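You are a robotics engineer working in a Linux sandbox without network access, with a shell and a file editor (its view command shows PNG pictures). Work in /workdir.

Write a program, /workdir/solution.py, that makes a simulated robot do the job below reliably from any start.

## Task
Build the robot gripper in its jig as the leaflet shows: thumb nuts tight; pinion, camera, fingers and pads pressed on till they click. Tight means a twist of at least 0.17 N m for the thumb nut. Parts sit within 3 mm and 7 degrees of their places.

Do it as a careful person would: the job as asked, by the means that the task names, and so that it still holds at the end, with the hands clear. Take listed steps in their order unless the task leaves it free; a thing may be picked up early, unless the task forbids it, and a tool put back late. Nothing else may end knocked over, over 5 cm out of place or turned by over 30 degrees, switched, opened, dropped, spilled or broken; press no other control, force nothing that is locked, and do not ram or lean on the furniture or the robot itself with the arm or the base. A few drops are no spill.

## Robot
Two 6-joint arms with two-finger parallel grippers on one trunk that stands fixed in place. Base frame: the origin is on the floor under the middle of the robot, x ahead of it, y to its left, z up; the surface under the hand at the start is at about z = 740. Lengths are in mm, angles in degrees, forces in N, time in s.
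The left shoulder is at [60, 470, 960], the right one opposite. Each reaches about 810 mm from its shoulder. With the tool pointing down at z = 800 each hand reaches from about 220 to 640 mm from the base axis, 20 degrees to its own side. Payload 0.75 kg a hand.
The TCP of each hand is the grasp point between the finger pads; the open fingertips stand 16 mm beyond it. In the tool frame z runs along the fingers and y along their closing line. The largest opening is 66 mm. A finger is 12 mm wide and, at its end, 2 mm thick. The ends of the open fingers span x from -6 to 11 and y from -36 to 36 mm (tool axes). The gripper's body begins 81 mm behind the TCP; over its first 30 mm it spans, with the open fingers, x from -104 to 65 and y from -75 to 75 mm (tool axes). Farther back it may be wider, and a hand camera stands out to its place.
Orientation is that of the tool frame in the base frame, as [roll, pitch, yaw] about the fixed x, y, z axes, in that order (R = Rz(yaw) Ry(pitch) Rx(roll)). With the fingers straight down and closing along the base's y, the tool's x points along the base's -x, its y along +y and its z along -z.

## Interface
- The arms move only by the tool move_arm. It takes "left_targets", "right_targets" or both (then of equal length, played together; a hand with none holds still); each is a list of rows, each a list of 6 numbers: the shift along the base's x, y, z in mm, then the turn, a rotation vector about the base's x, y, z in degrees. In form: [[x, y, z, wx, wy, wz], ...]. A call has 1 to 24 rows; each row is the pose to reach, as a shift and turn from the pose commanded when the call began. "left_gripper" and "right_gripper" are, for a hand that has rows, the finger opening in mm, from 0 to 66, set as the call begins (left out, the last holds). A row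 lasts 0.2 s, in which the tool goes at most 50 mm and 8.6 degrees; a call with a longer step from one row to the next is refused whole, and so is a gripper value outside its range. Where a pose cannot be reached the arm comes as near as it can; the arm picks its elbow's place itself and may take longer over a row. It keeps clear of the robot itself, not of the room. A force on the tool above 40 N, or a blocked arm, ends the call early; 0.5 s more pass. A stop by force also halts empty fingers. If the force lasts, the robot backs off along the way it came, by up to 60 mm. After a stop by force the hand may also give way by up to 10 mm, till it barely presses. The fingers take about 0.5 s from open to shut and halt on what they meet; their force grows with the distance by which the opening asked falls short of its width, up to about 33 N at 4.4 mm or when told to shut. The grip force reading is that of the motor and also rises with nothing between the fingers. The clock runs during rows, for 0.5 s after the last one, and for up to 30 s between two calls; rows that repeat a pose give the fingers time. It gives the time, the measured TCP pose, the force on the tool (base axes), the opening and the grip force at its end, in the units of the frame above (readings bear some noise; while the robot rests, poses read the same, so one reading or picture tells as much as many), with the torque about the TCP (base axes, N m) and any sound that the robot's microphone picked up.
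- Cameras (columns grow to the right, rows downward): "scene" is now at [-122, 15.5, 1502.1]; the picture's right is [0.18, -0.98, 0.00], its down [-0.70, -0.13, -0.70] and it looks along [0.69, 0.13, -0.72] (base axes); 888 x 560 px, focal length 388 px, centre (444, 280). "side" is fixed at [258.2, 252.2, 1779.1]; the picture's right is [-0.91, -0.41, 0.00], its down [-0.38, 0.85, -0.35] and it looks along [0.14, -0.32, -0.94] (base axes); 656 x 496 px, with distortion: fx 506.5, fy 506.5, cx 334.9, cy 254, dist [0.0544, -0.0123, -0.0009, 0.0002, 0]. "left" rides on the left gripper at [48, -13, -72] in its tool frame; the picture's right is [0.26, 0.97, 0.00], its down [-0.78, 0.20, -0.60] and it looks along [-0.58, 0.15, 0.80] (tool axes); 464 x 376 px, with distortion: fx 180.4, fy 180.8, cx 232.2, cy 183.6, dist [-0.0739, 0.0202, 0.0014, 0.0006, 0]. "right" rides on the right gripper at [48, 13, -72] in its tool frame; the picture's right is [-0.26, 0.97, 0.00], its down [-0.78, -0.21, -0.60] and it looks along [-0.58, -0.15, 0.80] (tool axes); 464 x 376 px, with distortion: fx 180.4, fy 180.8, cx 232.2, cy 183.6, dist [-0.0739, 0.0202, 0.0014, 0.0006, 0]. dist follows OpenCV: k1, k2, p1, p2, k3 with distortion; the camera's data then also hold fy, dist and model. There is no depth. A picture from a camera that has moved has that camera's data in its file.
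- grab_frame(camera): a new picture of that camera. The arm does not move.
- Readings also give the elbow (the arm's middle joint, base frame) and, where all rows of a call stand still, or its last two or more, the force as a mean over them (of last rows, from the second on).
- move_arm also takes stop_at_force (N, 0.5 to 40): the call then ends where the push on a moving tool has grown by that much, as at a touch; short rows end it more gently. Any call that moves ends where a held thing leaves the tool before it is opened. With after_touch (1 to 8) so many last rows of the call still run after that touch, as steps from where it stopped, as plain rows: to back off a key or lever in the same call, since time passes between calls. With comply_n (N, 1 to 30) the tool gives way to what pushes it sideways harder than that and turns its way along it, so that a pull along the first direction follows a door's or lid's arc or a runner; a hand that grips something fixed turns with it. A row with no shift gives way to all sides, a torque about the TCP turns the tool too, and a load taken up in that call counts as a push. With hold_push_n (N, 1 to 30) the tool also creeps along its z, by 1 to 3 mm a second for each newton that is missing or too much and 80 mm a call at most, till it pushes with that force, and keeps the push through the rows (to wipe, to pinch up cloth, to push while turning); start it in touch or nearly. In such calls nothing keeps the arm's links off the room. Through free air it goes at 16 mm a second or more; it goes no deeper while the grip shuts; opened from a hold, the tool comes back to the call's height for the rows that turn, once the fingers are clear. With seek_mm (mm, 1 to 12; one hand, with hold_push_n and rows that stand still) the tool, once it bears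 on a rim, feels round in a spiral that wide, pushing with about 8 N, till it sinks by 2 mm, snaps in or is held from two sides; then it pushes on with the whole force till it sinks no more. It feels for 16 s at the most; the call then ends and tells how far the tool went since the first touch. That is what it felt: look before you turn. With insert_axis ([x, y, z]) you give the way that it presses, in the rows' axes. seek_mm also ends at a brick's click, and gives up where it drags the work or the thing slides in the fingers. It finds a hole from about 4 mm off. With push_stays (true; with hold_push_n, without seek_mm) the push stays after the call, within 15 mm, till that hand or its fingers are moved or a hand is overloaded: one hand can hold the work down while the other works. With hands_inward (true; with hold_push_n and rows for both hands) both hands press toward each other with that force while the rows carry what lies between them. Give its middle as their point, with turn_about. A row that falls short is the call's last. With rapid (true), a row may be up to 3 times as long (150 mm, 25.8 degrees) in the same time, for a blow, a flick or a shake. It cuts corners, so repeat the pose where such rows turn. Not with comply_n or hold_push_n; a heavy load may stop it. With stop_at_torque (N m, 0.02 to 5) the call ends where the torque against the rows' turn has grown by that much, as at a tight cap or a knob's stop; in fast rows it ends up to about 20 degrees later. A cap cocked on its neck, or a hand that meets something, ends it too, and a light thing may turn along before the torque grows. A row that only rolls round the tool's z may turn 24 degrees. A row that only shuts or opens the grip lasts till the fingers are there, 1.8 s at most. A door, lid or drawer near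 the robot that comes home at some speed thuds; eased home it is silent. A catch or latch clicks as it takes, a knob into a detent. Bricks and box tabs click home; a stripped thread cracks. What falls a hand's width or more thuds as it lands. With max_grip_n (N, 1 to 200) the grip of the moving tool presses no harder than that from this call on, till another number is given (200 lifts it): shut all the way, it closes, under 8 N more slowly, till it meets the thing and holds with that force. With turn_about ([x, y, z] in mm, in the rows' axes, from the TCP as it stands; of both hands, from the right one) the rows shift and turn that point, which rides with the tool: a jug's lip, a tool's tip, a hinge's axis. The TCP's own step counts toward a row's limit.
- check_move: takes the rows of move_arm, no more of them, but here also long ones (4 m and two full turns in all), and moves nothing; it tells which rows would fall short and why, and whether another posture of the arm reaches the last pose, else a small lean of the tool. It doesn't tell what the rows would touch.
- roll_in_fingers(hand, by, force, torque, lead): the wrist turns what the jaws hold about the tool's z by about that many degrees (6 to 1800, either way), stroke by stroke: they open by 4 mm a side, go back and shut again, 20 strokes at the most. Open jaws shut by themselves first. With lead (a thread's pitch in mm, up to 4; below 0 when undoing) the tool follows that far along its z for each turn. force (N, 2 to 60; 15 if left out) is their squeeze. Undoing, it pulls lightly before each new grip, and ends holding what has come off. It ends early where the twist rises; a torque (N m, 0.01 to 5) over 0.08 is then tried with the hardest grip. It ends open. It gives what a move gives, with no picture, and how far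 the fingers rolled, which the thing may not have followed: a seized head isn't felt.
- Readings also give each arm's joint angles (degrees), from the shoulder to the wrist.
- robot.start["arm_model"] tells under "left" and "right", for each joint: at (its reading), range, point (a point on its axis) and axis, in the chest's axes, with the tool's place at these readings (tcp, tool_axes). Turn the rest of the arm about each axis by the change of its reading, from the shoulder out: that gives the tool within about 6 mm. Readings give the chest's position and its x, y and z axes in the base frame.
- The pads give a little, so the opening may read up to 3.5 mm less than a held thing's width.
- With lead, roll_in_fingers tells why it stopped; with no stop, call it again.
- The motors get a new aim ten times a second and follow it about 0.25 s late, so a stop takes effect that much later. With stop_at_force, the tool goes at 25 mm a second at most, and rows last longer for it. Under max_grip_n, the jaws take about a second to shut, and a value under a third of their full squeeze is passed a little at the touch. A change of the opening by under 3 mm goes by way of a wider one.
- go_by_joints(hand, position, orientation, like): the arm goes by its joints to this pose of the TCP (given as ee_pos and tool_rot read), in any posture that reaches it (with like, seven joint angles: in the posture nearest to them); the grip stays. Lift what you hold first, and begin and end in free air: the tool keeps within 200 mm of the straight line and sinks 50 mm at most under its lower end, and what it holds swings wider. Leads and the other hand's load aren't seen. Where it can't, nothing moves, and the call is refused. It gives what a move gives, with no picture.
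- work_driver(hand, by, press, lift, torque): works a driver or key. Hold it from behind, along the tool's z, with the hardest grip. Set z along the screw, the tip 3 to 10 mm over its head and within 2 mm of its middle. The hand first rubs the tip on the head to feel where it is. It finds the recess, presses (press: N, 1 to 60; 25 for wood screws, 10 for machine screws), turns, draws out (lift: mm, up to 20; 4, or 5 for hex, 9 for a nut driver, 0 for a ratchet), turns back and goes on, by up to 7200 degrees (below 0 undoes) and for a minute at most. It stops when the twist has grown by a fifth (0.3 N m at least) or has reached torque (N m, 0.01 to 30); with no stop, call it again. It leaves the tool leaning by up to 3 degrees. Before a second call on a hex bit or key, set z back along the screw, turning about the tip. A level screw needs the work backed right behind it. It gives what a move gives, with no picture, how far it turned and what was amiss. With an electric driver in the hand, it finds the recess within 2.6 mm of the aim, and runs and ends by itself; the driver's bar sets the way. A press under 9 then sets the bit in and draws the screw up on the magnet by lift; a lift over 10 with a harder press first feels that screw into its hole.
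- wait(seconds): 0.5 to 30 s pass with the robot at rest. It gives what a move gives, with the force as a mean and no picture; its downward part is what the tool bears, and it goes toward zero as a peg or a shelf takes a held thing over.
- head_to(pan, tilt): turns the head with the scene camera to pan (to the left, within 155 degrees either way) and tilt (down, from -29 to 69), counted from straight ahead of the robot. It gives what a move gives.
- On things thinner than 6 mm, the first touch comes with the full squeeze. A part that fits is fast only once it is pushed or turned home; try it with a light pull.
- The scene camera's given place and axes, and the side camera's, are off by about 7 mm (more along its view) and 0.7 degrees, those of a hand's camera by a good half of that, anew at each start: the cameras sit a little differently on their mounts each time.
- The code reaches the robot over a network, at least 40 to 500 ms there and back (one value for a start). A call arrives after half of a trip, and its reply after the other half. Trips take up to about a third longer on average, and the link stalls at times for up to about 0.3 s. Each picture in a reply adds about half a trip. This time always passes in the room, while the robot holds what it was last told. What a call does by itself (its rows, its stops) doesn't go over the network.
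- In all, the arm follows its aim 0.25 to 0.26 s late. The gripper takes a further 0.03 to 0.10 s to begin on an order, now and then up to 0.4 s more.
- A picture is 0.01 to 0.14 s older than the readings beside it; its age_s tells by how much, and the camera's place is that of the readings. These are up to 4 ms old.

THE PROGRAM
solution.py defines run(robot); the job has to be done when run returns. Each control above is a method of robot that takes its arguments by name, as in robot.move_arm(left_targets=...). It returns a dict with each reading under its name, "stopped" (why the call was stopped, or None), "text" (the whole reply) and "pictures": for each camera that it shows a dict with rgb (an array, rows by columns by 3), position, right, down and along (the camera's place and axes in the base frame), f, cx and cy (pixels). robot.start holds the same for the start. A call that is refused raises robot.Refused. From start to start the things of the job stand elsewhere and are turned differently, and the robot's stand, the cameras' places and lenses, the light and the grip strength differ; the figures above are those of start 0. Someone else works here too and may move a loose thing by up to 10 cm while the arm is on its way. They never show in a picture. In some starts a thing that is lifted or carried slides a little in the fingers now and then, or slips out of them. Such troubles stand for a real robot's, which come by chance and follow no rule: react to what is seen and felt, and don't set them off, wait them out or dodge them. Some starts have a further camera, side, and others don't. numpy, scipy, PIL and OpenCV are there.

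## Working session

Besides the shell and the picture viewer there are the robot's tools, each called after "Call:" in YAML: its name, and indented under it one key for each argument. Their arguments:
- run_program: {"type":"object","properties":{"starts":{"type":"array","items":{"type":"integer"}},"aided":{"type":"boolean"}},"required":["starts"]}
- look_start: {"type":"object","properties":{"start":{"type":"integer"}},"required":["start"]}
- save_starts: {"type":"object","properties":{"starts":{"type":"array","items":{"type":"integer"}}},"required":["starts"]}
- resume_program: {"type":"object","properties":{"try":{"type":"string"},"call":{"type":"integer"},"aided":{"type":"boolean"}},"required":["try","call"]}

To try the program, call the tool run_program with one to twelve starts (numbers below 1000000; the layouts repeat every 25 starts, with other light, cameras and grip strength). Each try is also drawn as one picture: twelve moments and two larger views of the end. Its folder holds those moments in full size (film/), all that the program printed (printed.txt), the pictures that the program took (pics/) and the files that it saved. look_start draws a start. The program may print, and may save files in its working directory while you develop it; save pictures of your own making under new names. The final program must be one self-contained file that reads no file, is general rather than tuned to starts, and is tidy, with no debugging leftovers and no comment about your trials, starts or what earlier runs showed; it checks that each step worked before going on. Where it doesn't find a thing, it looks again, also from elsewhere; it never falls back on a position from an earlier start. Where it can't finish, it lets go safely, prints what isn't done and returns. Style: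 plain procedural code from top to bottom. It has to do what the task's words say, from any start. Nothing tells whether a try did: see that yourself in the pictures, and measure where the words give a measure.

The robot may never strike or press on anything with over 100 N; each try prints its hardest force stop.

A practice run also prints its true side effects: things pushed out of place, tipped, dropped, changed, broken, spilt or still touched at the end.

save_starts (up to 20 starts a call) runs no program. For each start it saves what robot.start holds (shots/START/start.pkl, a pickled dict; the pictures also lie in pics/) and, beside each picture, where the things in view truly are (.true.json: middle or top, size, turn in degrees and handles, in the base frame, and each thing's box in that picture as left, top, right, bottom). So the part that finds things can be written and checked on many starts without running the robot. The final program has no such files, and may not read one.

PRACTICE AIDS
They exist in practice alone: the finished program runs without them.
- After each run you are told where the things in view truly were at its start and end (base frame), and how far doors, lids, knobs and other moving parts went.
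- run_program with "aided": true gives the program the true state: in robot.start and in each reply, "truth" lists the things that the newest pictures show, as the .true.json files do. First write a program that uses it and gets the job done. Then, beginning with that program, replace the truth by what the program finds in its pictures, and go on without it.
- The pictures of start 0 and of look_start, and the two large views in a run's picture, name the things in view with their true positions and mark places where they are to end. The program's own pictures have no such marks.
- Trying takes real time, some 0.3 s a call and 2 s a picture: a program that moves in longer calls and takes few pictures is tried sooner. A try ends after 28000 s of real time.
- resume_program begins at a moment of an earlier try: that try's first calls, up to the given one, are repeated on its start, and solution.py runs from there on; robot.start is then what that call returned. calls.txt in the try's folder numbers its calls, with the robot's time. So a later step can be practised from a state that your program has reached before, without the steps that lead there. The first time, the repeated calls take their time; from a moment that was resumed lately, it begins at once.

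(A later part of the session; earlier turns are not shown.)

```bash
cd /workdir; cat dev/v.py; python dev/v.py 032_start40 servo 70 79 80 81 82 83 84 97 98
```

```text
"""v.py RUN kind radius n n ...   close-ups (fitted outline if observed, else expected); radius 0 = whole pictures"""
import sys;sys.path.insert(0,'/workdir/dev')
from lib import *
r,kind,rad=sys.argv[1],sys.argv[2],float(sys.argv[3]);N=[int(a) for a in sys.argv[4:]];O={}
r=r if 'start' in r else r+'*'
try:
    f=open(glob.glob(f'/workdir/runs/{r}/obs.pks')[0],'rb')
    while True:n,k,T,fit=pickle.load(f);O[n,k]=T
except Exception:pass
ims=[]
for p in stream(r,N):
    B=pbodies(p)
    for (n,k),T in O.items():
        if n==p['n']:
            c=[b for b in B if b.kind==k]
            if c:min(c,key=lambda b:np.linalg.norm(b.T[:3,3]-(p['T']@T)[:3,3])).T=p['T']@T
    if rad:
        b=min([b for b in B if kind in b.kind],key=lambda b:np.linalg.norm(b.T[:3,3]-apply(p['tool'],(10,0,40)))-(b.T[2,3]>760)*100);c=apply(b.T,b.shape.middle)
        near=[b]+[x for x in B if x is not b and np.linalg.norm(apply(x.T,x.shape.middle)-c)<x.shape.radius+rad]
        im=shown(p,near,c,rad,330,1.5,B) if not os.environ.get('RAW') else upright(p,c,rad,330,1.5).astype('u1')
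    else:im=overlay(pview(p),[b for b in B if kind in b.kind],B,1,gain=1.4)
    ims.append(cv2.putText(np.ascontiguousarray(im),f"{p['n']} {p['cam'][0]} t{p['t']:.0f}",(3,12),0,.45,(255,0,0)))
mont(ims,min(len(ims),4 if rad else 3))
```

View /tmp/m.png

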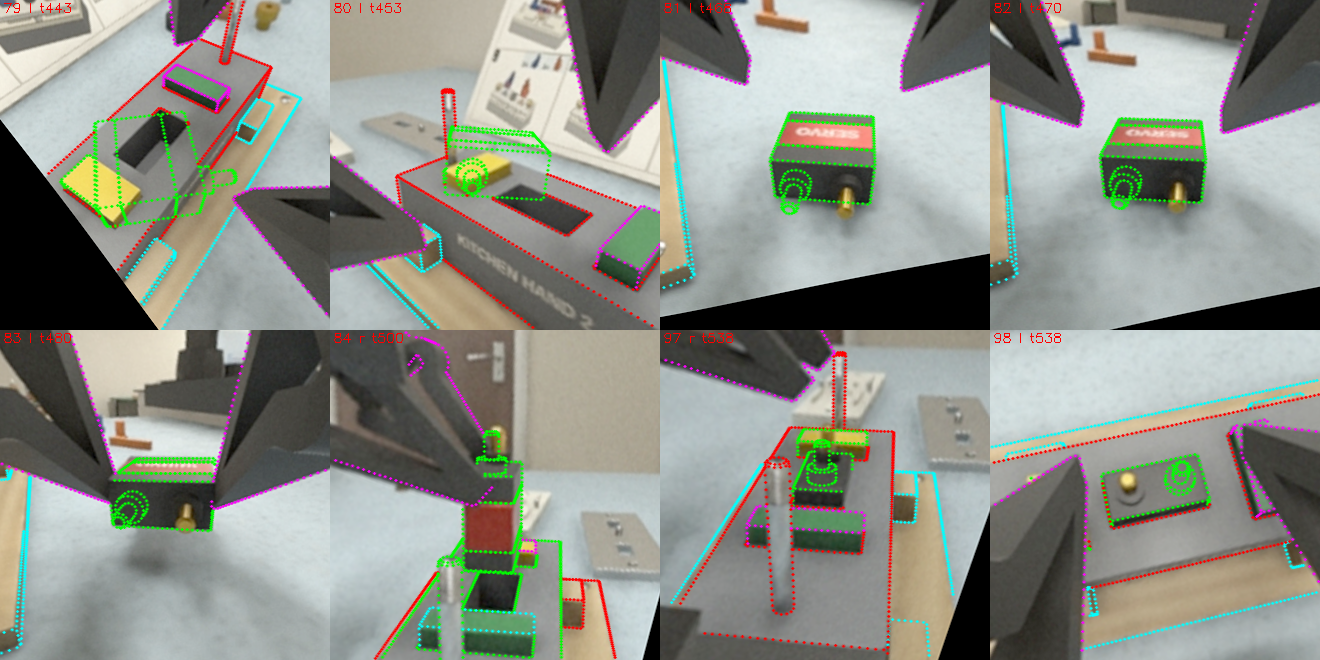

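```bash
cd /workdir; for f in runs/0{28,29,30,31,32}_start*/log.txt; do awk -v f=$(basename $(dirname $f)) '/TROUBLE.*(slipped|sit well)/{s=$0;w=1} w&&/PART|SEATED/{print f, s, "->", $0; w=0}' $f; done | sed 's/  */ /g;s/TROUBLE the//' | cut -c1-170; ls -d runs/0{28,29,30,31,32}_start* | wc -l; cat dev/src/a_geom.py | sed -n 95,220p
```

```text
028_start0 [2778]  thumb nut slipped out -> [2864] PART thumb nut 0.79 [548.24 141.31 751.63] -90 90 [(687.0, -183.0, 751.0, -85.0), (548.0, 125.0, 752.0, 0.0)]
029_start2 [468]  servo slipped out -> [489] PART servo 0.76 [335.78 82.8 740. ] 6 0 [(340.0, 83.0, 767.0, 6.0)]
029_start2 [1706]  cover slipped out -> [1723] PART cover 0.7 [418.71 -96.44 740. ] 90 0 [(424.0, -97.0, 748.0, -90.0)]
029_start8 [511]  servo slipped out -> [627] PART servo 0.7 [ 389.23 -337.41 749.85] -111 90 [(365.0, -327.0, 750.0, -110.0)]
031_start11 [404]  servo slipped out -> [424] PART servo 0.76 [408.18 -4.66 749.85] -124 90 [(433.0, -18.0, 750.0, -124.0)]
031_start26 [599]  deck slipped out -> [621] PART deck 0.79 [421.24 82.58 740. ] 72 0 [(422.0, 79.0, 751.0, -109.0)]
031_start45 [358]  servo slipped out -> [380] PART servo 0.73 [437.4 244.64 749.85] -150 90 [(418.0, 269.0, 750.0, -150.0)]
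031_start46 [1823]  thumb nut slipped out -> [1850] PART thumb nut 0.77 [437.23 -5.45 761.8 ] 0 180 [(582.0, -142.0, 751.0, -58.0), (436.0, -6.0, 751.0, 5.0)]
031_start8 [976]  pinion slipped out -> [998] PART pinion 0.81 [317.95 37.42 739.9 ] 0 0 [(319.0, 39.0, 745.0, -95.0)]
031_start8 [1028]  pinion slipped out -> [1050] PART pinion 0.7 [409.82 40.88 739.9 ] 0 0 [(409.0, 44.0, 745.0, -73.0)]
031_start8 [2439]  cover slipped out -> [2461] PART cover 0.52 [434.21 -58.81 754.95] 78 163 [(429.0, -73.0, 748.0, -101.0)]
032_start2 [170]  battery slipped out -> [189] PART battery 0.78 [308.52 190.55 749. ] 157 90 [(294.0, 200.0, 749.0, 38.0)]
032_start40 [432]  servo slipped out -> [453] PART servo 0.66 [425.38 104. 749.85] -30 90 [(442.0, 126.0, 750.0, 149.0)]
032_start50 [594]  deck slipped out -> [615] PART deck 0.8 [418.63 56.8 740. ] 87 0 [(418.0, 52.0, 751.0, -93.0)]
48
    return np.arccos(np.clip(T[2, 2], -1, 1)) / DEG


def wrap(angle, period=360.0):
    return (angle + period / 2) % period - period / 2


# ---------------------------------------------------------------- shapes made of convex solids

def rect(x0, x1, y0, y1, z):
    return np.array([[x0, y0, z], [x1, y0, z], [x1, y1, z], [x0, y1, z]], float)


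def ring(radius, z, x=0.0, y=0.0, sides=16):
    a = (np.arange(sides) + 0.5) * 2 * np.pi / sides
    radius = radius * 2 / (1 + np.cos(np.pi / sides))
    return np.c_[x + radius * np.cos(a), y + radius * np.sin(a), np.full(sides, float(z))]


def box(stuff, x0, x1, y0, y1, z0, z1, fillet=0.0):
    return stuff, np.vstack([rect(x0, x1, y0, y1, z0), rect(x0, x1, y0, y1, z1)]), fillet


def lathe(stuff, profile, x=0.0, y=0.0):
    sides = 20 if max(r for r, _ in profile) > 5 else 12
    return stuff, np.vstack([ring(r, z, x, y, sides) for r, z in profile]), 0.0


def faces_and_edges(points):
    hull = ConvexHull(points)
    planes, face = [], []
    for equation in hull.equations:
        same = [k for k, plane in enumerate(planes) if plane[:3] @ equation[:3] > 0.99999]
        face.append(same[0] if same else len(planes))
        if not same:
            planes.append(equation)
    edges = [(*sorted(set(hull.simplices[i]) & set(hull.simplices[j])), planes[face[i]][:3], planes[face[j]][:3])
             for i, around in enumerate(hull.neighbors) for j in around if face[i] < face[j]]
    return np.array(planes), edges


def gaps(shape, points):
    """Distance of points from each solid of a shape, below zero inside."""
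    return np.maximum.reduceat(points @ shape.planes[:, :3].T + shape.planes[:, 3], shape.first, axis=1)


def make_shape(solids, rims=(), spacing=2.0):
    """Planes and edge samples of convex solids; rims are outlines of holes in faces that look up."""
    planes, edges, corners = [], [], []
    for number, (_, points, fillet) in enumerate(solids):
        own_planes, own_edges = faces_and_edges(points)
        planes.append(own_planes)
        edges += [(len(corners) + a, len(corners) + b, n, m, fillet, number) for a, b, n, m in own_edges]
        corners += list(points)
    for rim in rims:
        edges += [(len(corners) + k, len(corners) + (k + 1) % len(rim), UP, UP, 0.0, -1) for k in range(len(rim))]
        corners += list(rim)
    corners, samples = np.array(corners), []
    for edge in edges:
        length = np.linalg.norm(corners[edge[0]] - corners[edge[1]])
        count = max(1, round(length / (spacing if length > 45 else min(spacing, 2.5))))
        samples += [(*edge, (k + 0.5) / count, length / count) for k in range(count)]
    a, b, n, m, fillet, owner, share, length = map(np.array, zip(*samples))
    middle = (corners.min(0) + corners.max(0)) / 2
    shape = Record(solids=solids, planes=np.vstack(planes), first=np.cumsum([0] + [len(p) for p in planes[:-1]]),
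                   corners=corners, middle=middle, radius=np.linalg.norm(corners - middle, axis=1).max())
    at = corners[a] + share[:, None] * (corners[b] - corners[a])
    along = unit(corners[b] - corners[a])

    # An edge along which two solids of one stuff lie flush does not show.
    a_round = (np.arange(8) + 0.5) * np.pi / 4
    probes = at[:, None] + 0.15 * (np.cos(a_round)[:, None] * n[:, None]
                                   + np.sin(a_round)[:, None] * np.cross(along, n)[:, None])
    inside = (gaps(shape, probes.reshape(-1, 3)) < 0).reshape(len(at), 8, -1)
    stuffs = np.array([solid[0] for solid in solids])
    alike = (inside & (stuffs[owner][:, None] == stuffs)[:, None]).any(2).sum(1)
    shared = inside.any(1).sum(1) > 1
    keep = (owner < 0) | ~((shared & (alike == 4)) | inside.any(2).all(1))
    smooth = (owner >= 0) & (dot(n, m) > 0.85)
    fields = dict(at=at, along=along, n=n, m=m, fillet=fillet * ~shared, smooth=smooth, length=length,
                  owner=owner, a=a, b=b, share=share)
    shape.edges = Record(**{key: value[keep] for key, value in fields.items()})

    # Probes are the points by which a shape is painted and tested for room.
    spread = (owner >= 0) & (np.linalg.norm(corners[b] - corners[a], axis=1) > 6) & (np.arange(len(at)) % 2 == 0)
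    shape.probes = np.vstack([solid[1] for solid in solids] + [at[spread]])
    owners = np.r_[np.repeat(np.arange(len(solids)), [len(solid[1]) for solid in solids]), owner[spread]]
    shape.members = [np.flatnonzero(owners == number) for number in range(len(solids))]
    return shape


def least_gap(shape, points, cap):
    points = points[(abs(points - shape.middle) < shape.corners.max(0) - shape.middle + cap).all(1)]
    return min(gaps(shape, points).min(), cap) if len(points) else cap


def clearance(shape, T, bodies, cap):
    """The least gap between a shape at a pose and some bodies, but no more than cap."""
    gap, middle = cap, apply(T, shape.middle)
    for body in bodies:
        if np.linalg.norm(apply(body.T, body.shape.middle) - middle) < shape.radius + body.shape.radius + cap:
            between = inverse(body.T) @ T
            gap = min(gap, least_gap(body.shape, apply(between, shape.probes), cap),
                      least_gap(shape, apply(inverse(between), body.shape.probes), cap))
    return gap


def cast(shape, T, eye, targets, grow=0.0):
    """Where rays from eye through targets enter a shape, as a share of the way there, and which solid."""
    origin = (eye - T[:3, 3]) @ T[:3, :3]
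    rays = (targets - eye) @ T[:3, :3]
    share, which = np.full(len(rays), np.inf), np.zeros(len(rays), int)
    towards = shape.middle - origin
    near = towards @ towards - np.maximum(unit(rays) @ towards, 0) ** 2 < (shape.radius + abs(grow)) ** 2
    if near.any():
        normals = shape.planes[:, :3]
        height = (normals @ origin + shape.planes[:, 3] - grow).astype(np.float32)[:, None]
        slope = (normals @ rays[near].T + 1e-9).astype(np.float32)
        t = -height / slope
        enter = np.maximum.reduceat(np.where(slope < 0, t, -np.inf), shape.first)
        leave = np.minimum.reduceat(np.where(slope > 0, t, np.inf), shape.first)
        enter[(enter > leave) | (enter < 0)] = np.inf
        share[near], which[near] = enter.min(0), enter.argmin(0)
    return share, which
```

```bash
cd /workdir; dev/lg 032_start2 130 290 obs | grep 'obs.*battery' | awk '{print $1,$3,$4,$6}' | uniq | tr '\n' ';' | cut -c1-1300; dev/lg 032_start2 130 290 | grep -E 'PART|SEATED|hop' | cut -c1-150
```

```text
[142] 31 s 0.9;[142] 32 s 0.9;[157] 33 l 0.9;[159] 34 l 0.8;[166] 35 l 0.8;[189] 36 s 0.7;[189] 37 s 0.8;[189] 36 s 0.8;[189] 37 s 0.8;[189] 36 s 0.2;[189] 37 s 0.2;[189] 36 s 0.4;[189] 37 s 0.2;[189] 36 s 0.2;[189] 37 s 0.3;[189] 36 s 0.2;[189] 37 s 0.4;[189] 36 s 0.2;[189] 37 s 0.3;[189] 36 s 0.2;[189] 37 s 0.2;[189] 36 s 0.1;[189] 37 s 0.3;[189] 36 s 0.1;[189] 37 s 0.3;[189] 36 s 0.3;[189] 37 s 0.2;[189] 36 s 0.2;[189] 37 s 0.1;[189] 36 s 0.2;[189] 37 s 0.2;[189] 36 s 0.2;[189] 37 s 0.2;[189] 36 s 0.2;[189] 37 s 0.2;[189] 36 s 0.1;[189] 37 s 0.1;[200] 38 l 0.9;[202] 39 l 0.9;[217] 40 l 0.8;[224] 41 l 0.8;[232] 42 l 0.9;[238] 43 l 0.9;[240] 44 l 0.9;[248] 45 l 0.9;[258] 46 l 0.9;[265] 47 l 0.9;[280] 48 r 0.8;[281] 49 r 0.7;[290] 50 r 0.9;
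[142] PART battery 0.8 [342.37 273.15 740. ] 106 0 [(346, 275, 760, -74)]
[142] hop left 18 lean 0 False [-36. 21. 122. 2. 37. 126.] [-55. 29. 105. 2. 45. 17.]
[189] PART battery 0.7 [308.52 190.55 749. ] 157 90 [(294, 200, 749, 38)]
[189] hop left 32 lean 96 False [-49. 27. 116. -2. 42. -26.] [-28. 31. 109. 11. 40. 82.]
[232] hop left 32 lean 48 False [ -5. 43. 97. -39. 67. 137.] [-66. 47. 88. 71. 46. 61.]
[265] hop right 18 lean 44 True [46. 50. 77. 57. 32. 83.] [ 55. 61. 53. -51. 46. -105.]
```

```bash
cd /workdir; RAW=1 python dev/v.py 032_start2 battery 45 33 35 38 39 42 43 46 47
```

```text
(no output)
```

View /tmp/m.png

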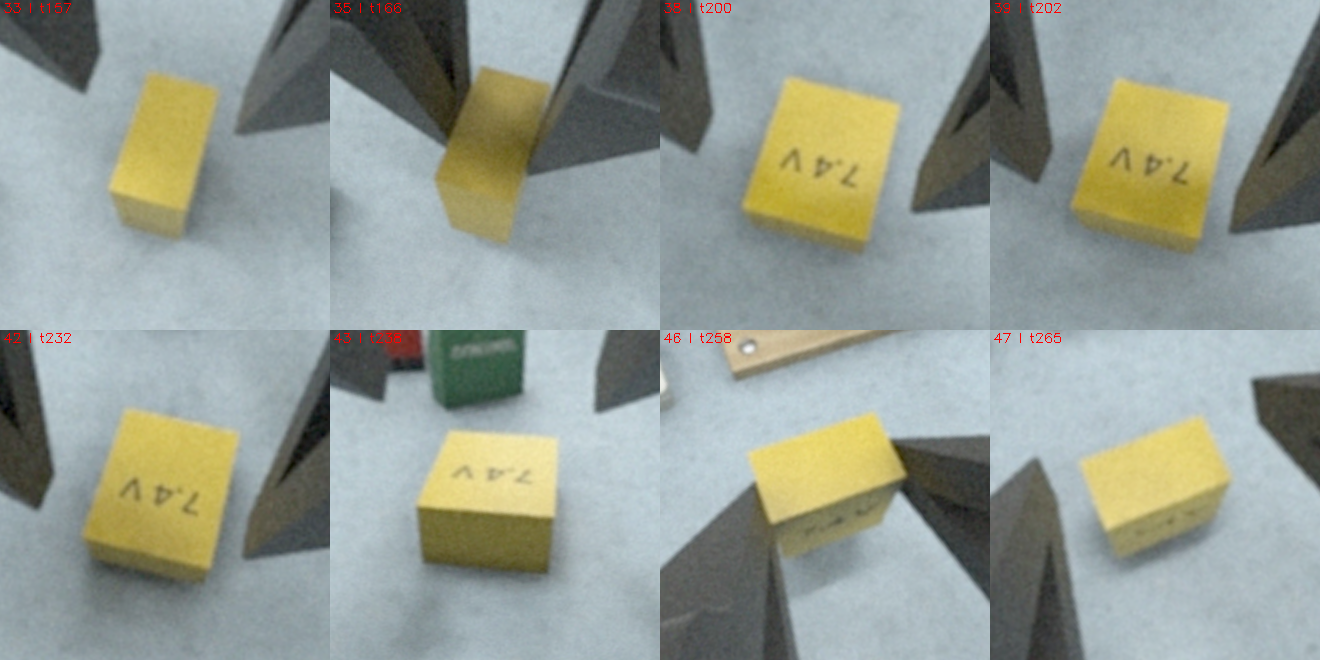

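```bash
cd /workdir; cat dev/src/e_arms.py; dev/lg 032_start2 1330 1395 | cut -c1-150; dev/lg 032_start2 1870 1975 | cut -c1-150
```

```text
# ---------------------------------------------------------------- moving the arms
#
# A joint sags under the arm's weight and sticks within a band about its aim, so each aim is
# set off by that much from the angle that is wanted. A push is asked for by a further offset.

SAG = np.array([0, 0.15, 0.15, 1.4, 0.5, 0])
BAND = np.array([0.17, 0.8, 0.42, 0.05, 0.17, 0.17])
STIFFNESS = np.array([43, 105, 200, 78, 37, 10]) * DEG
MOUNTS = {"left": frame((48.6, -12.8, -73.5), turn(-31.2, -24.0, 72.4)),
          "right": frame((48.6, 12.8, -73.5), turn(-25.7, -33.4, 100.8))}
TIP = np.array([3.3, 0, 15.8])


def read_pose(hand):
    rotation = Rotation.from_euler("xyz", world.reply[hand + "_tool_rot"], degrees=True)
    return frame(world.reply[hand + "_ee_pos"], rotation.as_matrix())


def sharpened(hand, q, T):
    """Joint angles near q that agree with the finer reading of the tool's pose."""
    rough = chain(hand, q)[0]
    J = jacobian(hand, q, rough[:3, 3])
    return q + np.linalg.solve(J.T @ J + np.eye(6), J.T @ offset(rough, T))


def read_joints(hand):
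    return sharpened(hand, np.delete(world.reply[hand + "_joint angles"], 2) * JOINT_SIGNS[hand], read_pose(hand))


def add_arm(hand):
    q = read_joints(hand)
    arm = Record(hand=hand, side=np.sign(SHOULDERS[hand][1]), q=q, torques=weight_torques(hand, q), errors=np.zeros(15),
                 slot=new_slot(ARM_ERRORS), aim=q, aim_lost=True, opening=66.0, held=None,
                 mount=inverse(read_pose(hand)) @ make_view(world.reply["pictures"][hand]).T)
    world.arms.append(arm)
    arm.tool = add_body("hand", arm, np.eye(4), DRIFT)
    arm.palm = add_body(hand + " palm", arm.tool, np.eye(4), np.zeros(6))
    arm.camera = add_body("camera", arm.tool, MOUNTS[hand], [3.2, 3.2, 3.8, 0.4, 0.4, 0.4])
    arm.tool.shape, arm.tool.halo, arm.palm.halo = fingers_shape(66), 0.6, 3.0


def other_arm(arm):
    return world.arms[arm is world.arms[0]]


def take_reply(reply):
    world.reply = reply
    world.heard += reply["text"]
    for arm in world.arms:
        q = read_joints(arm.hand)
        moved = offset(chain(arm.hand, arm.q)[0], chain(arm.hand, q)[0])
        stray(arm.tool, np.eye(4), DRIFT, 0.999 * np.exp(-np.linalg.norm(moved / [250, 250, 250, 50, 50, 50])))
        arm.q, arm.torques, arm.opening = q, weight_torques(arm.hand, q), reply[arm.hand + "_opening"]
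        arm.tool.shape = fingers_shape(max(round(arm.opening), 0))
    refresh()


def reset_aim(arm):
    """Makes the commanded pose the one that is read now."""
    q = solve_joints(arm.hand, read_pose(arm.hand)).clip(*AIM_RANGE)
    T = chain(arm.hand, q)[0]
    try:
        take_reply(world.robot.go_by_joints(
            hand=arm.hand, position=T[:3, 3].tolist(), like=np.insert(q * JOINT_SIGNS[arm.hand], 2, 0).tolist(),
            orientation=Rotation.from_matrix(T[:3, :3]).as_euler("xyz", degrees=True).tolist()))
        arm.aim, arm.aim_lost = q, bool(world.reply["stopped"])
    except world.robot.Refused:
        log('  RESET REFUSED')
        arm.aim_lost = True


def check_loads():
    for arm in world.arms:
        if arm.held and (abs(arm.opening - arm.width) > 4.2 or "left the tool" in world.reply["text"]):
            part, arm.held = arm.held, None
            suppose(part, world.table, standing(*part.T[:2, 3], TABLE, yaw_of(part.T)), np.zeros(6))
            raise Trouble(f"the {part.kind} slipped out")


def drive(arm, aims, opening=None, rest=0, pace=1.0, **options):
    """Takes the arm's aim through a list of joint angles; tells whether it went all the way."""
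    if arm.aim_lost:
        reset_aim(arm)
    path = [arm.aim]
    for aim in aims:
        start, aim = path[-1], np.clip(aim, *AIM_RANGE)
        rates = [jacobian(arm.hand, q, chain(arm.hand, q)[1][3]) @ (aim - start) for q in np.linspace(start, aim, 5)]
        rows = max((np.linalg.norm(np.reshape(rates, (-1, 2, 3)), axis=2) / [46, 8]).max(), abs(aim - start).max() / 14)
        count = int(rows / pace) + 1
        path += list(np.linspace(start, aim, count + 1)[1:])
    path = path[1:] + path[-1:] * rest
    if opening is not None:
        options[arm.hand + "_gripper"] = float(np.clip(opening, 0, 66))
    for first in range(0, len(path), 24):
        begin = chain(arm.hand, arm.aim)[0]
        options[arm.hand + "_targets"] = [offset(begin, chain(arm.hand, q)[0]).tolist() for q in path[first:first + 24]]
        take_reply(world.robot.move_arm(**options))
        short = bool(world.reply["stopped"]) or "out of reach" in world.reply["text"]
        arm.aim, arm.aim_lost = arm.q if short else path[first:first + 24][-1], short or arm.aim_lost
        check_loads()
        if short:
            return False
    return True


def joints_for(arm, T):
    """The joint readings at which the tool truly has a pose, or each of many."""
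    q = solve_joints(arm.hand, T @ inverse(arm.tool.local), LINKS + arm.errors[12:])
    return q - arm.errors[:6] - arm.errors[6:12] * (weight_torques(arm.hand, q) if q.ndim == 1 else arm.torques)


def joints_near(arm, T, q):
    return q + wrap(joints_for(arm, T) - q)


def pose_at(arm, q):
    return chain(arm.hand, true_joints(arm, q, arm.torques), LINKS + arm.errors[12:])[0] @ arm.tool.local


def aim_for(arm, q, way):
    """The aim that brings the joints to q when they arrive moving that way (-1 to 1)."""
    return q - weight_torques(arm.hand, q) * SAG + BAND * way


def aim_at(arm, T, near):
    return near + wrap(solve_joints(arm.hand, T) - near)


def aims_through(arm, stations):
    """The aims that take the joints through a list of angles in free air."""
    aims, last, way = [], arm.q, None
    for q in stations:
        before, way = way, np.clip((q - last) / 0.04, -1, 1)
        if before is None or abs(way - before) @ BAND > 0.5:
            aims.append(aim_for(arm, last, 0.8 * way))
        aims.append(aim_for(arm, q, way))
        last = q

    # A turn of under half a degree is ignored unless it comes by way of a larger one.
    before, after = (chain(arm.hand, aim)[0] for aim in aims[-2:])
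    if np.linalg.norm(offset(before, after)[3:]) < 0.6:
        turned = aim_at(arm, frame(before[:3, 3], after[:3, :3]), aims[-1])
        aims[-2:-1] = [turned - [0, 0, 0, 0, 0, np.copysign(1.1, way[5])], turned]
    return aims


def go(arm, stations, opening=None, rest=2, pace=1.0):
    """Takes the joints through a list of angles. After a halt that no obstacle caused, it goes on from there."""
    for _ in range(3):
        if drive(arm, aims_through(arm, stations), opening, rest, pace):
            return
        if world.reply["stopped"] and "left the tool" not in world.reply["text"]:
            break
        stations = stations[max(np.argmin([abs(q - arm.q).max() for q in stations]) - 1, 0):]
    raise Blocked(f"the {arm.hand} arm was stopped on its way")


def glide(arm, poses, opening=None, rest=2, pace=0.3):
    """Takes the tool through poses close by."""
    go(arm, [joints_near(arm, T, arm.q) for T in poses], opening, rest, pace)


def sink(arm, step, further=0.0):
    """Goes on down by a step, mending small errors on the way. The aim does not turn, as every turn adds scatter."""
    T, places, axes = chain(arm.hand, arm.q)
    outward = np.cross(axes[1], UP)
    slack = (arm.q[0] - arm.aim[0] + BAND[0] * np.clip(step @ axes[1] / 0.3, -1, 1)) * DEG
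    sideways = step @ axes[1] + slack * (apply(T, TIP) - places[0]) @ outward
    limit = abs(step[2]) / 6
    shift = sideways * axes[1] + np.clip(step @ outward, -limit, limit) * outward + step[2] * UP
    T = nudged(chain(arm.hand, arm.aim)[0], np.r_[shift, 0, 0, 0])
    aims = [aim_at(arm, raised(T, -depth), arm.aim) for depth in np.arange(0, further + 0.1, 1.25)]
    if not drive(arm, aims, rest=1, pace=0.1):
        raise Trouble(f"the {arm.hand} arm was stopped in a small step")


def push_offset(arm, point, force):
    """The offset of the aims at which a point on the tool bears down with a force."""
    return jacobian(arm.hand, arm.q, point)[2] * -force / 1000 / DEG / STIFFNESS


def relax(arm):
    """Takes a hard push out of the aims. A light one stays, so that the hand does not spring back."""
    still = aim_for(arm, arm.q, 0)
    aim = arm.aim.clip(still - BAND, still + BAND)
    if distance(chain(arm.hand, aim)[0], chain(arm.hand, arm.aim)[0]) > 5:
        drive(arm, [aim + push_offset(arm, arm.tool.T[:3, 3], 0.5)], rest=1, pace=0.6)


def grip(arm, opening, squeeze=200.0):
    for _ in range(2):
        if drive(arm, [arm.aim], opening, rest=3, max_grip_n=squeeze):
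            break


def leaning(heading, lean, roll=0.0):
    """The tool's axes when its fingers point down and by lean toward a heading."""
    return about(2, heading) @ about(1, -np.asarray(lean)) @ np.diag([-1.0, 1, -1]) @ about(2, roll)


def heading_to(arm, point):
    return np.arctan2(point[1] - SHOULDERS[arm.hand][1], point[0] - SHOULDERS[arm.hand][0]) / DEG


def within_limits(q):
    return ((q > JOINT_LOW) & (q < JOINT_HIGH)).all(-1)


def parking(arm):
    return frame((330, 400 * arm.side, 980), leaning(-15 * arm.side, 10))


[1357] SLID roller 1.0 0.56 0.69
[1360] SLID roller 1.0 0.85 0.95
[1364] over 3 [-3.7 -0.91 0.32 1.1 6.34 -0.31] 10.5
[1370] over 2 [-1.0 -1.82 2.4 0.99 0.07 -0.1 ] 10.5
[1374] over 1 [-2.4 0.65 2.86 0.12 0.51 0.02] 10.5
[1380] over 2 [-3.5 -0.87 1.9 -0.28 0.06 -0.36] 10.5
[1382] SLID roller 2.5 0.66 0.82
[1382] SOUND left hand out of reach, approached as far as the arm can: row 4 (row 4: the arm would meet the other arm; short by 18.0 mm and 1.0 degree
[1384] SHORT [-61.6 35.61 102.41 124.69 33.74 125.35] [-61.66 15.1 93.27 80.33 28.4 169.17] [-61.62 29.48 100.11 110.68 32.01 139. ]
[1384] RESET REFUSED
[1384] SOUND left hand out of reach, approached as far as the arm can: row 1 (row 1: the arm would meet the other arm; short by 23.0 mm and 2.0 degree
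[1385] SHORT [-61.6 29.48 100.11 110.68 32.01 139. ] [-61.83 15.1 93.27 80.33 28.4 169.17] [-61.62 29.47 100.09 110.7 32.03 139. ]
[1385] RESET REFUSED
[1385] SOUND left hand out of reach, approached as far as the arm can: row 1 (row 1: the arm would meet the other arm; short by 24.0 mm and 2.0 degree
[1386] SHORT [-61.6 29.47 100.09 110.7 32.03 139. ] [-61.83 15.1 93.27 80.33 28.4 169.17] [-61.61 29.43 100.05 110.62 32. 139.01]
[1386] DETOUR
[1386] RESET REFUSED
[1386] SOUND left hand out of reach, approached as far as the arm can: row 1 (row 1: the arm would meet the other arm; short by 20.0 mm and 2.0 degree
[1387] SHORT [-61.6 29.43 100.05 110.62 32. 139.01] [-14.43 -20.49 126.08 1.85 62.41 -2.29] [-61.61 29.41 100.01 110.58 31.99 139.09]
[1387] RESET REFUSED
[1387] SOUND left hand out of reach, approached as far as the arm can: row 1 (row 1: the arm would meet the other arm; short by 19.0 mm and 2.0 degree
[1388] SHORT [-61.6 29.41 100.01 110.58 31.99 139.09] [-14.43 -20.49 126.08 1.85 62.41 -2.29] [-61.61 29.39 99.99 110.6 32.02 139.09]
[1388] RESET REFUSED
[1388] SOUND left hand out of reach, approached as far as the arm can: row 1 (row 1: the arm would meet the other arm; short by 19.0 mm and 2.0 degree
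[1389] SHORT [-61.6 29.39 99.99 110.6 32.02 139.09] [-14.43 -20.49 126.08 1.85 62.41 -2.29] [-61.6 29.35 99.97 110.58 31.98 139.07]
[1389] TROUBLE the left arm was stopped on its way
[1389] RESET REFUSED
[1389] SOUND left hand out of reach, approached as far as the arm can: row 1 (row 1: the arm would meet the other arm; short by 19.0 mm and 2.0 degree
[1390] SHORT [-61.6 29.3 99.97 110.58 31.98 139.07] [-14.43 -20.49 126.07 1.85 62.42 -2.3 ] [-61.6 29.33 99.94 110.57 31.98 139.09]
[1870] slide -1.52
[1872] slide -1.83
[1873] slide -1.27
[1878] SEATED orange rack 0.7 [-0.58 -1.17 0.27 0. -0.11 -1.54] free 0.75 [-0.46 -0.98 0.14 0.29 -0.02 -1.52] 0.9 [(559, -73, 813, -92)]
[1878] CHECKPOINT 11 call 1138
[1894] PART cover 0.7 [655.05 245.06 740. ] 72 0 [(660, 248, 748, -108)]
[1894] hop left 6 lean 24 False [-22. 57. 58. 4. 40. -7.] [-55. 43. 86. 29. 34. -63.]
[1927] TROUBLE the left hand did not get to its place
[1939] PART cover 0.7 [656.41 244.75 740. ] 72 0 [(661, 247, 748, -108)]
[1939] hop left 6 lean 28 False [-22. 55. 64. 5. 33. -8.] [-56. 43. 89. 38. 30. -72.]
[1972] TROUBLE the left hand did not get to its place
```

```bash
cd /workdir; dev/lg 032_start2 1391 1760 | grep -vE 'RESET|SHORT|  (over|land|down|before)|\] (over|land|down|before)' | cut -c1-130 | awk '/SOUND left hand out/{n++; if(n%6!=1) next} {print}' | head -50; cat dev/mv.py; python dev/mv.py 032_start2 1900 1916
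```

```text
[1422] left at [ 0.2 -0.3 0.01 -0.01 -0.01 0.03]
[1441] PART roller 0.6 [418.72 -39.66 739.9 ] 1 0 [(554, -99, 772, -89), (578, -64, 801, -159), (424, -37, 745, -50)]
[1441] hop right 12 lean 16 True [ 56. 50. 71. -19. 48. 58.] [ 45. 55. 49. -13. 60. 32.]
[1470] lowered 14 [ 0.4 1.77 -0.89 0.33 -0.17 -0.29]
[1474] in hand [-0.4 -0.4 0.99 -0.19 0.25 0. ] 10.4
[1487] DETOUR
[1504] SOUND left hand out of reach, approached as far as the arm can: row 5 (row 5: the arm would meet the other arm; short by 10
[1506] SOUND stopped (left hand): the arm was blocked (hand on the other arm); the commanded pose is now the measured one
[1510] TROUBLE the left arm was stopped on its way
[1532] left at [-2.6 -0.81 -0. 0.01 -0. -0.59]
[1549] PART roller 0.6 [420.87 -39.81 739.9 ] 2 0 [(554, -99, 772, -89), (578, -64, 801, -159), (427, -37, 745, 7)]
[1549] hop right 12 lean 16 True [ 56. 50. 70. -19. 48. 57.] [ 45. 55. 49. -13. 60. 32.]
[1562] lowered 4 [-0.7 -0.81 -0.29 -0.66 0.87 -0.13]
[1565] in hand [ 0.9 -0.18 -0.15 0.78 -1.05 0.3 ] 11.2
[1590] SLID roller 1.0 0.7 0.85
[1616] DETOUR
[1623] TROUBLE the left arm was stopped on its way
[1624] SOUND left hand out of reach, approached as far as the arm can: row 2 (row 2: the arm would meet the other arm; short by 6.
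[1631] SOUND right hand out of reach, approached as far as the arm can: row 9 (row 9: the arm would meet the other arm; short by 8
[1634] SOUND right hand out of reach, approached as far as the arm can: row 10 (row 10: the arm would meet the other arm; short by
[1636] SOUND right hand out of reach, approached as far as the arm can: row 10 (row 10: the arm would meet the other arm; short by
[1642] SOUND right hand out of reach, approached as far as the arm can: row 23 (row 23: the arm would meet the other arm; short by
[1648] SOUND right hand out of reach, approached as far as the arm can: row 13 (row 13: the arm would meet the other arm; short by
[1652] SOUND right hand out of reach, approached as far as the arm can: row 13 (row 13: the arm would meet the other arm; short by
[1658] SOUND right hand out of reach, approached as far as the arm can: row 20 (row 20: the arm would meet the other arm; short by
[1663] SOUND right hand out of reach, approached as far as the arm can: row 9 (row 9: the arm would meet the other arm; short by 8
[1667] SOUND right hand out of reach, approached as far as the arm can: row 9 (row 9: the arm would meet the other arm; short by 1
[1673] SOUND heard: thud
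[1699] SEATED roller 0.3 [ 0. 0. 0. -0. 0. -0.] free 0.44 [-0.57 0.59 2.94 -1.95 -1.02 -0. ] 0.0 [(554, -99, 772, -89), (578, -64,
[1713] SEATED roller 0.3 [-0. 0. 0. 0. -0. -0.] free 0.47 [ 0.23 -0.29 1.9 1.64 1.8 0. ] 0.0 [(554, -99, 772, -89), (578, -64, 801
[1732] PART roller 0.7 [440.77 -19.6 739.9 ] 0 0 [(554, -99, 772, -89), (578, -64, 801, -159), (446, -18, 745, 30)]
[1732] hop right 12 lean 16 True [ 56. 56. 59. -18. 54. -123.] [ 46. 56. 48. -15. 62. -136.]
[1747] lowered 5 [ 1.2 0.2 -0.17 -0.13 0.16 0.07]
[1751] in hand [-3.2 0.26 -0.05 -0.05 -1.32 -0.02] 10.4
"""mv.py RUN t0 t1: the moves"""
import sys;sys.path.insert(0,'/workdir/dev')
from lib import *
for m in pickle.load(open(f'/workdir/runs/{sys.argv[1]}/moves.pkl','rb')):
    if float(sys.argv[2])<=m['t']<=float(sys.argv[3]):
        r,h=m['reply'],m['h'];print(round(m['t'],1),h[0],m['pose'][:3,3].round(1),'op',r[h+'_opening'],r[h+'_grasp_force'],'F',r[h+'_force'])
1902.0 l [657.8 242.7 781.4] op 18.4 0.1 F [4.1, -1.5, 3.4]
1903.8 l [656.  244.  772.2] op 18.4 0.0 F [-0.5, 0.7, 3.7]
1904.8 l [656.3 244.  768.2] op 18.4 0.0 F [0.9, 0.0, 4.1]
1905.8 l [655.9 244.  766.9] op 18.4 0.1 F [-7.7, 3.2, 5.5]
1906.9 l [657.  243.7 766.8] op 18.4 0.0 F [-15.0, 5.0, 7.0]
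1907.9 l [658.3 243.2 766.7] op 18.4 0.1 F [-10.0, 4.1, 9.3]
1908.9 l [658.6 243.1 766.7] op 18.4 0.1 F [-3.2, 0.7, 8.5]
1910.0 l [658.8 242.8 766.7] op 18.4 0.1 F [-9.9, 4.4, 11.2]
1911.0 l [659.5 242.7 766.7] op 18.4 0.0 F [-9.6, 2.9, 13.1]
1913.8 l [657.8 244.2 774.9] op 18.4 0.0 F [-5.9, 2.3, 3.6]
1915.1 l [656.9 243.9 767.3] op 18.4 0.1 F [-15.2, 7.3, 2.5]
```

```bash
cd /workdir; grep -c "would meet" runs/03[012]_start*/log.txt | grep -v ':0'; grep -h "out of reach" runs/03[12]_start*/log.txt | sed 's/.*(row [0-9]*: //;s/; short.*//' | sort | uniq -c
```

```text
runs/031_start26/log.txt:3
runs/032_start2/log.txt:25
      1 joint 2 at its end (1 is at the shoulder)
      2 the arm is stretched
     28 the arm would meet the other arm
```

```bash
cd /workdir; sed -n 1,94p dev/src/a_geom.py | grep -A3 -E "^def (frame|apply|about|standing|raised|distance)" | head -5; cat dev/src/d_world.py
```

```text
def frame(position=(0, 0, 0), R=np.eye(3)):
    T = np.eye(4)
    T[:3, :3], T[:3, 3] = R, position
    return T
--
# ---------------------------------------------------------------- the arms' geometry

SHOULDERS = {"left": np.array([60.0, 470.0, 960.0]), "right": np.array([60.0, -470.0, 960.0])}
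JOINT_SIGNS = {"left": np.array([-1, 1, 1, -1, 1, -1]), "right": np.ones(6)}
LINKS = np.array([305.85, 300.0, 199.74])
ELBOW_BEND = 11.227
JOINT_LOW = np.array([-170, -95, 27, -168, 7, -169])
JOINT_HIGH = np.array([170, 69.6, 172, 168, 120, 169])
AIM_RANGE = np.array([[-173, -98, 18, -171, 3, -172], [171.6, 69.8, 173.6, 169.6, 121.6, 170.6]])


def about(axis, degrees):
    """Rotation matrices about the x, y or z axis (0, 1, 2) for one angle or many."""
    angle = np.asarray(degrees, float) * DEG
    i, j = (axis + 1) % 3, (axis + 2) % 3
    R = np.zeros(angle.shape + (3, 3))
    R[..., axis, axis] = 1
    R[..., i, i] = R[..., j, j] = np.cos(angle)
    R[..., j, i], R[..., i, j] = np.sin(angle), -np.sin(angle)
    return R


def chain(hand, q, links=LINKS):
    """The tool's pose, the places of shoulder, elbow, wrist and TCP, and the six joint axes."""
    waist = about(2, q[0])
    forearm = waist @ about(1, q[1] + q[2])
    rolled = forearm @ about(2, q[3])
    tool = rolled @ about(1, q[4]) @ about(2, q[5])
    ways = np.array([waist @ about(1, q[1] + ELBOW_BEND)[:, 2], forearm[:, 2], tool[:, 2]])
    places = np.cumsum(np.vstack([SHOULDERS[hand], ways * links[:, None]]), axis=0)
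    return frame(places[3], tool), places, np.array([UP, waist[:, 1], waist[:, 1], ways[1], rolled[:, 1], ways[2]])


def solve_joints(hand, T, links=LINKS):
    """Joint angles for one tool pose or many; out of reach, the elbow comes out nearly straight."""
    wrist = T[..., :3, 3] - T[..., :3, 2] * links[2] - SHOULDERS[hand]
    bend = np.arccos(np.clip((dot(wrist, wrist) - links[0] ** 2 - links[1] ** 2) / (2 * links[0] * links[1]), -1, 0.978))
    waist = np.arctan2(wrist[..., 1], wrist[..., 0]) / DEG
    upper = (np.arctan2(np.hypot(wrist[..., 0], wrist[..., 1]), wrist[..., 2])
             - np.arctan2(links[1] * np.sin(bend), links[0] + links[1] * np.cos(bend))) / DEG
    M = np.swapaxes(about(2, waist) @ about(1, upper + bend / DEG), -1, -2) @ T[..., :3, :3]
    return np.stack([waist, upper - ELBOW_BEND, bend / DEG + ELBOW_BEND, np.arctan2(M[..., 1, 2], M[..., 0, 2]) / DEG,
                     np.arccos(np.clip(M[..., 2, 2], -1, 1)) / DEG, np.arctan2(M[..., 2, 1], -M[..., 2, 0]) / DEG], -1)


def jacobian(hand, q, point):
    """The step (mm, degrees) of a point on the tool per degree of each joint."""
    _, places, axes = chain(hand, q)
    return np.c_[np.cross(axes, point - places[[0, 0, 1, 2, 2, 2]]) * DEG, axes].T


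def weight_torques(hand, q):
    """Roughly the torque of the arm's own weight about each joint, in N m."""
    _, places, axes = chain(hand, q)
    lumps = places[:3] + np.diff(places, axis=0) * np.array([[0.7], [0.55], [0.45]])
    return np.array([np.array([8.0, 7.3, 7.0])[link:] @ np.cross(UP, lumps[link:] - places[link]) @ axis / 1000
                     for link, axis in zip((0, 0, 1, 2, 2, 2), axes)])


# ---------------------------------------------------------------- what is known of the world
#
# Every body hangs on a parent: the table, the housing, a tool. One Kalman filter holds how
# unsure each of these poses is, together with each arm's errors: six joint offsets, six
# flexes under its own weight and three link lengths.

TABLE = 740.0
PIVOT = np.array([500.0, 0.0, 780.0])
ARM_ERRORS = [1.2, 1.2, 1.2, 3, 3, 3.5, 0, 0.05, 0.08, 0.3, 0.3, 0, 1, 1, 0.7]
DRIFT = np.array([1.0, 1.0, 1.0, 0.3, 0.3, 0.3])
world = Record()


def new_slot(sigma):
    start = len(world.cov)
    world.cov = block_diag(world.cov, np.diag(np.square(sigma)))
    return slice(start, len(world.cov))


def own_twists(T):
    """Turns a step in a pose's own axes into a shift and a turn about PIVOT."""
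    twists = np.zeros((6, 6))
    x, y, z = (T[:3, 3] - PIVOT) * DEG
    twists[:3, :3] = twists[3:, 3:] = T[:3, :3]
    twists[:3, 3:] = np.array([[0, -z, y], [z, 0, -x], [-y, x, 0]]) @ T[:3, :3]
    return twists


def add_body(kind, parent, local, sigma):
    body = Record(kind=kind, parent=parent, local=local, slot=new_slot(sigma), halo=-0.08,
                  shape=shape_of(kind) if kind in MODELS else None, known=True, built=False)
    world.bodies.append(body)
    refresh()
    return body


def true_joints(arm, q, torques):
    return q + arm.errors[:6] + arm.errors[6:12] * torques


def refresh():
    """Works out each body's pose T, and J, how that pose moves with the filter's state."""
    for body in world.bodies:
        body.T = None
    for arm in world.arms:
        T, arm.places, axes = chain(arm.hand, true_joints(arm, arm.q, arm.torques), LINKS + arm.errors[12:])
        twists = np.c_[np.cross(arm.places[[0, 0, 1, 2, 2, 2]] - PIVOT, axes) * DEG, axes].T
        stretches = np.c_[unit(np.diff(arm.places, axis=0)), np.zeros((3, 3))].T
        arm.T, arm.J = T, np.zeros((6, len(world.cov)))
        arm.J[:, arm.slot] = np.c_[twists, twists * arm.torques, stretches]
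    for body in world.bodies:
        work_out(body)


def work_out(body):
    if body.T is not None:
        return
    if body.parent is None:
        body.T, body.J = body.local, np.zeros((6, len(world.cov)))
    else:
        work_out(body.parent)
        body.T, body.J = body.parent.T @ body.local, body.parent.J.copy()
    body.J[:, body.slot] += own_twists(body.T)


def remember():
    return [body.local for body in world.bodies], [arm.errors for arm in world.arms]


def correct(memory, step):
    """Sets the state to a remembered one plus a step."""
    for body, local in zip(world.bodies, memory[0]):
        own = step[body.slot]
        body.local = local @ frame(own[:3], turn(*own[3:])) if own.any() else local
    for arm, errors in zip(world.arms, memory[1]):
        arm.errors = errors + step[arm.slot]
    refresh()


def save_state():
    return remember(), world.cov.copy()


def load_state(state):
    world.cov = state[1].copy()
    correct(state[0], np.zeros(len(world.cov)))


def loosen(body, sigma, axes=None):
    """Adds doubt about a body's pose, in its own axes or in those of another pose."""
    spread = np.diag(sigma) if axes is None else np.linalg.solve(own_twists(body.T), own_twists(axes)) * sigma
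    world.cov[body.slot, body.slot] += spread @ spread.T


def fade(body, kept):
    world.cov[body.slot] *= kept
    world.cov[:, body.slot] *= kept


def stray(body, home, sigma, kept):
    """Lets a body stray anew within its play about a home; only a share of what was known of it still holds."""
    fade(body, kept)
    loosen(body, np.multiply(sigma, np.sqrt(1 - kept ** 2)))
    body.local = nudged(home, kept * offset(home, body.local))


def suppose(body, parent, T, sigma):
    """Forgets what was known of a body's pose and starts from a guess."""
    body.parent, body.local = parent, T if parent is None else inverse(parent.T) @ T
    fade(body, 0.0)
    loosen(body, sigma)
    refresh()


def hang(body, parent, sigma):
    """Lets a body ride on another parent from now on."""
    change = np.eye(len(world.cov))
    change[body.slot] = np.linalg.solve(own_twists(body.T), body.J - parent.J)
    world.cov = change @ world.cov @ change.T
    body.parent, body.local = parent, inverse(parent.T) @ body.T
    loosen(body, sigma)
    refresh()


def doubt(body, other):
    """Standard deviations of one body's pose against another's, in its own axes."""
    H = np.linalg.solve(own_twists(body.T), body.J - other.J)
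    return np.sqrt(np.maximum(dot(H @ world.cov, H), 0))


def solid_bodies():
    return [body for body in world.bodies if body.shape is not None and body.known]
```

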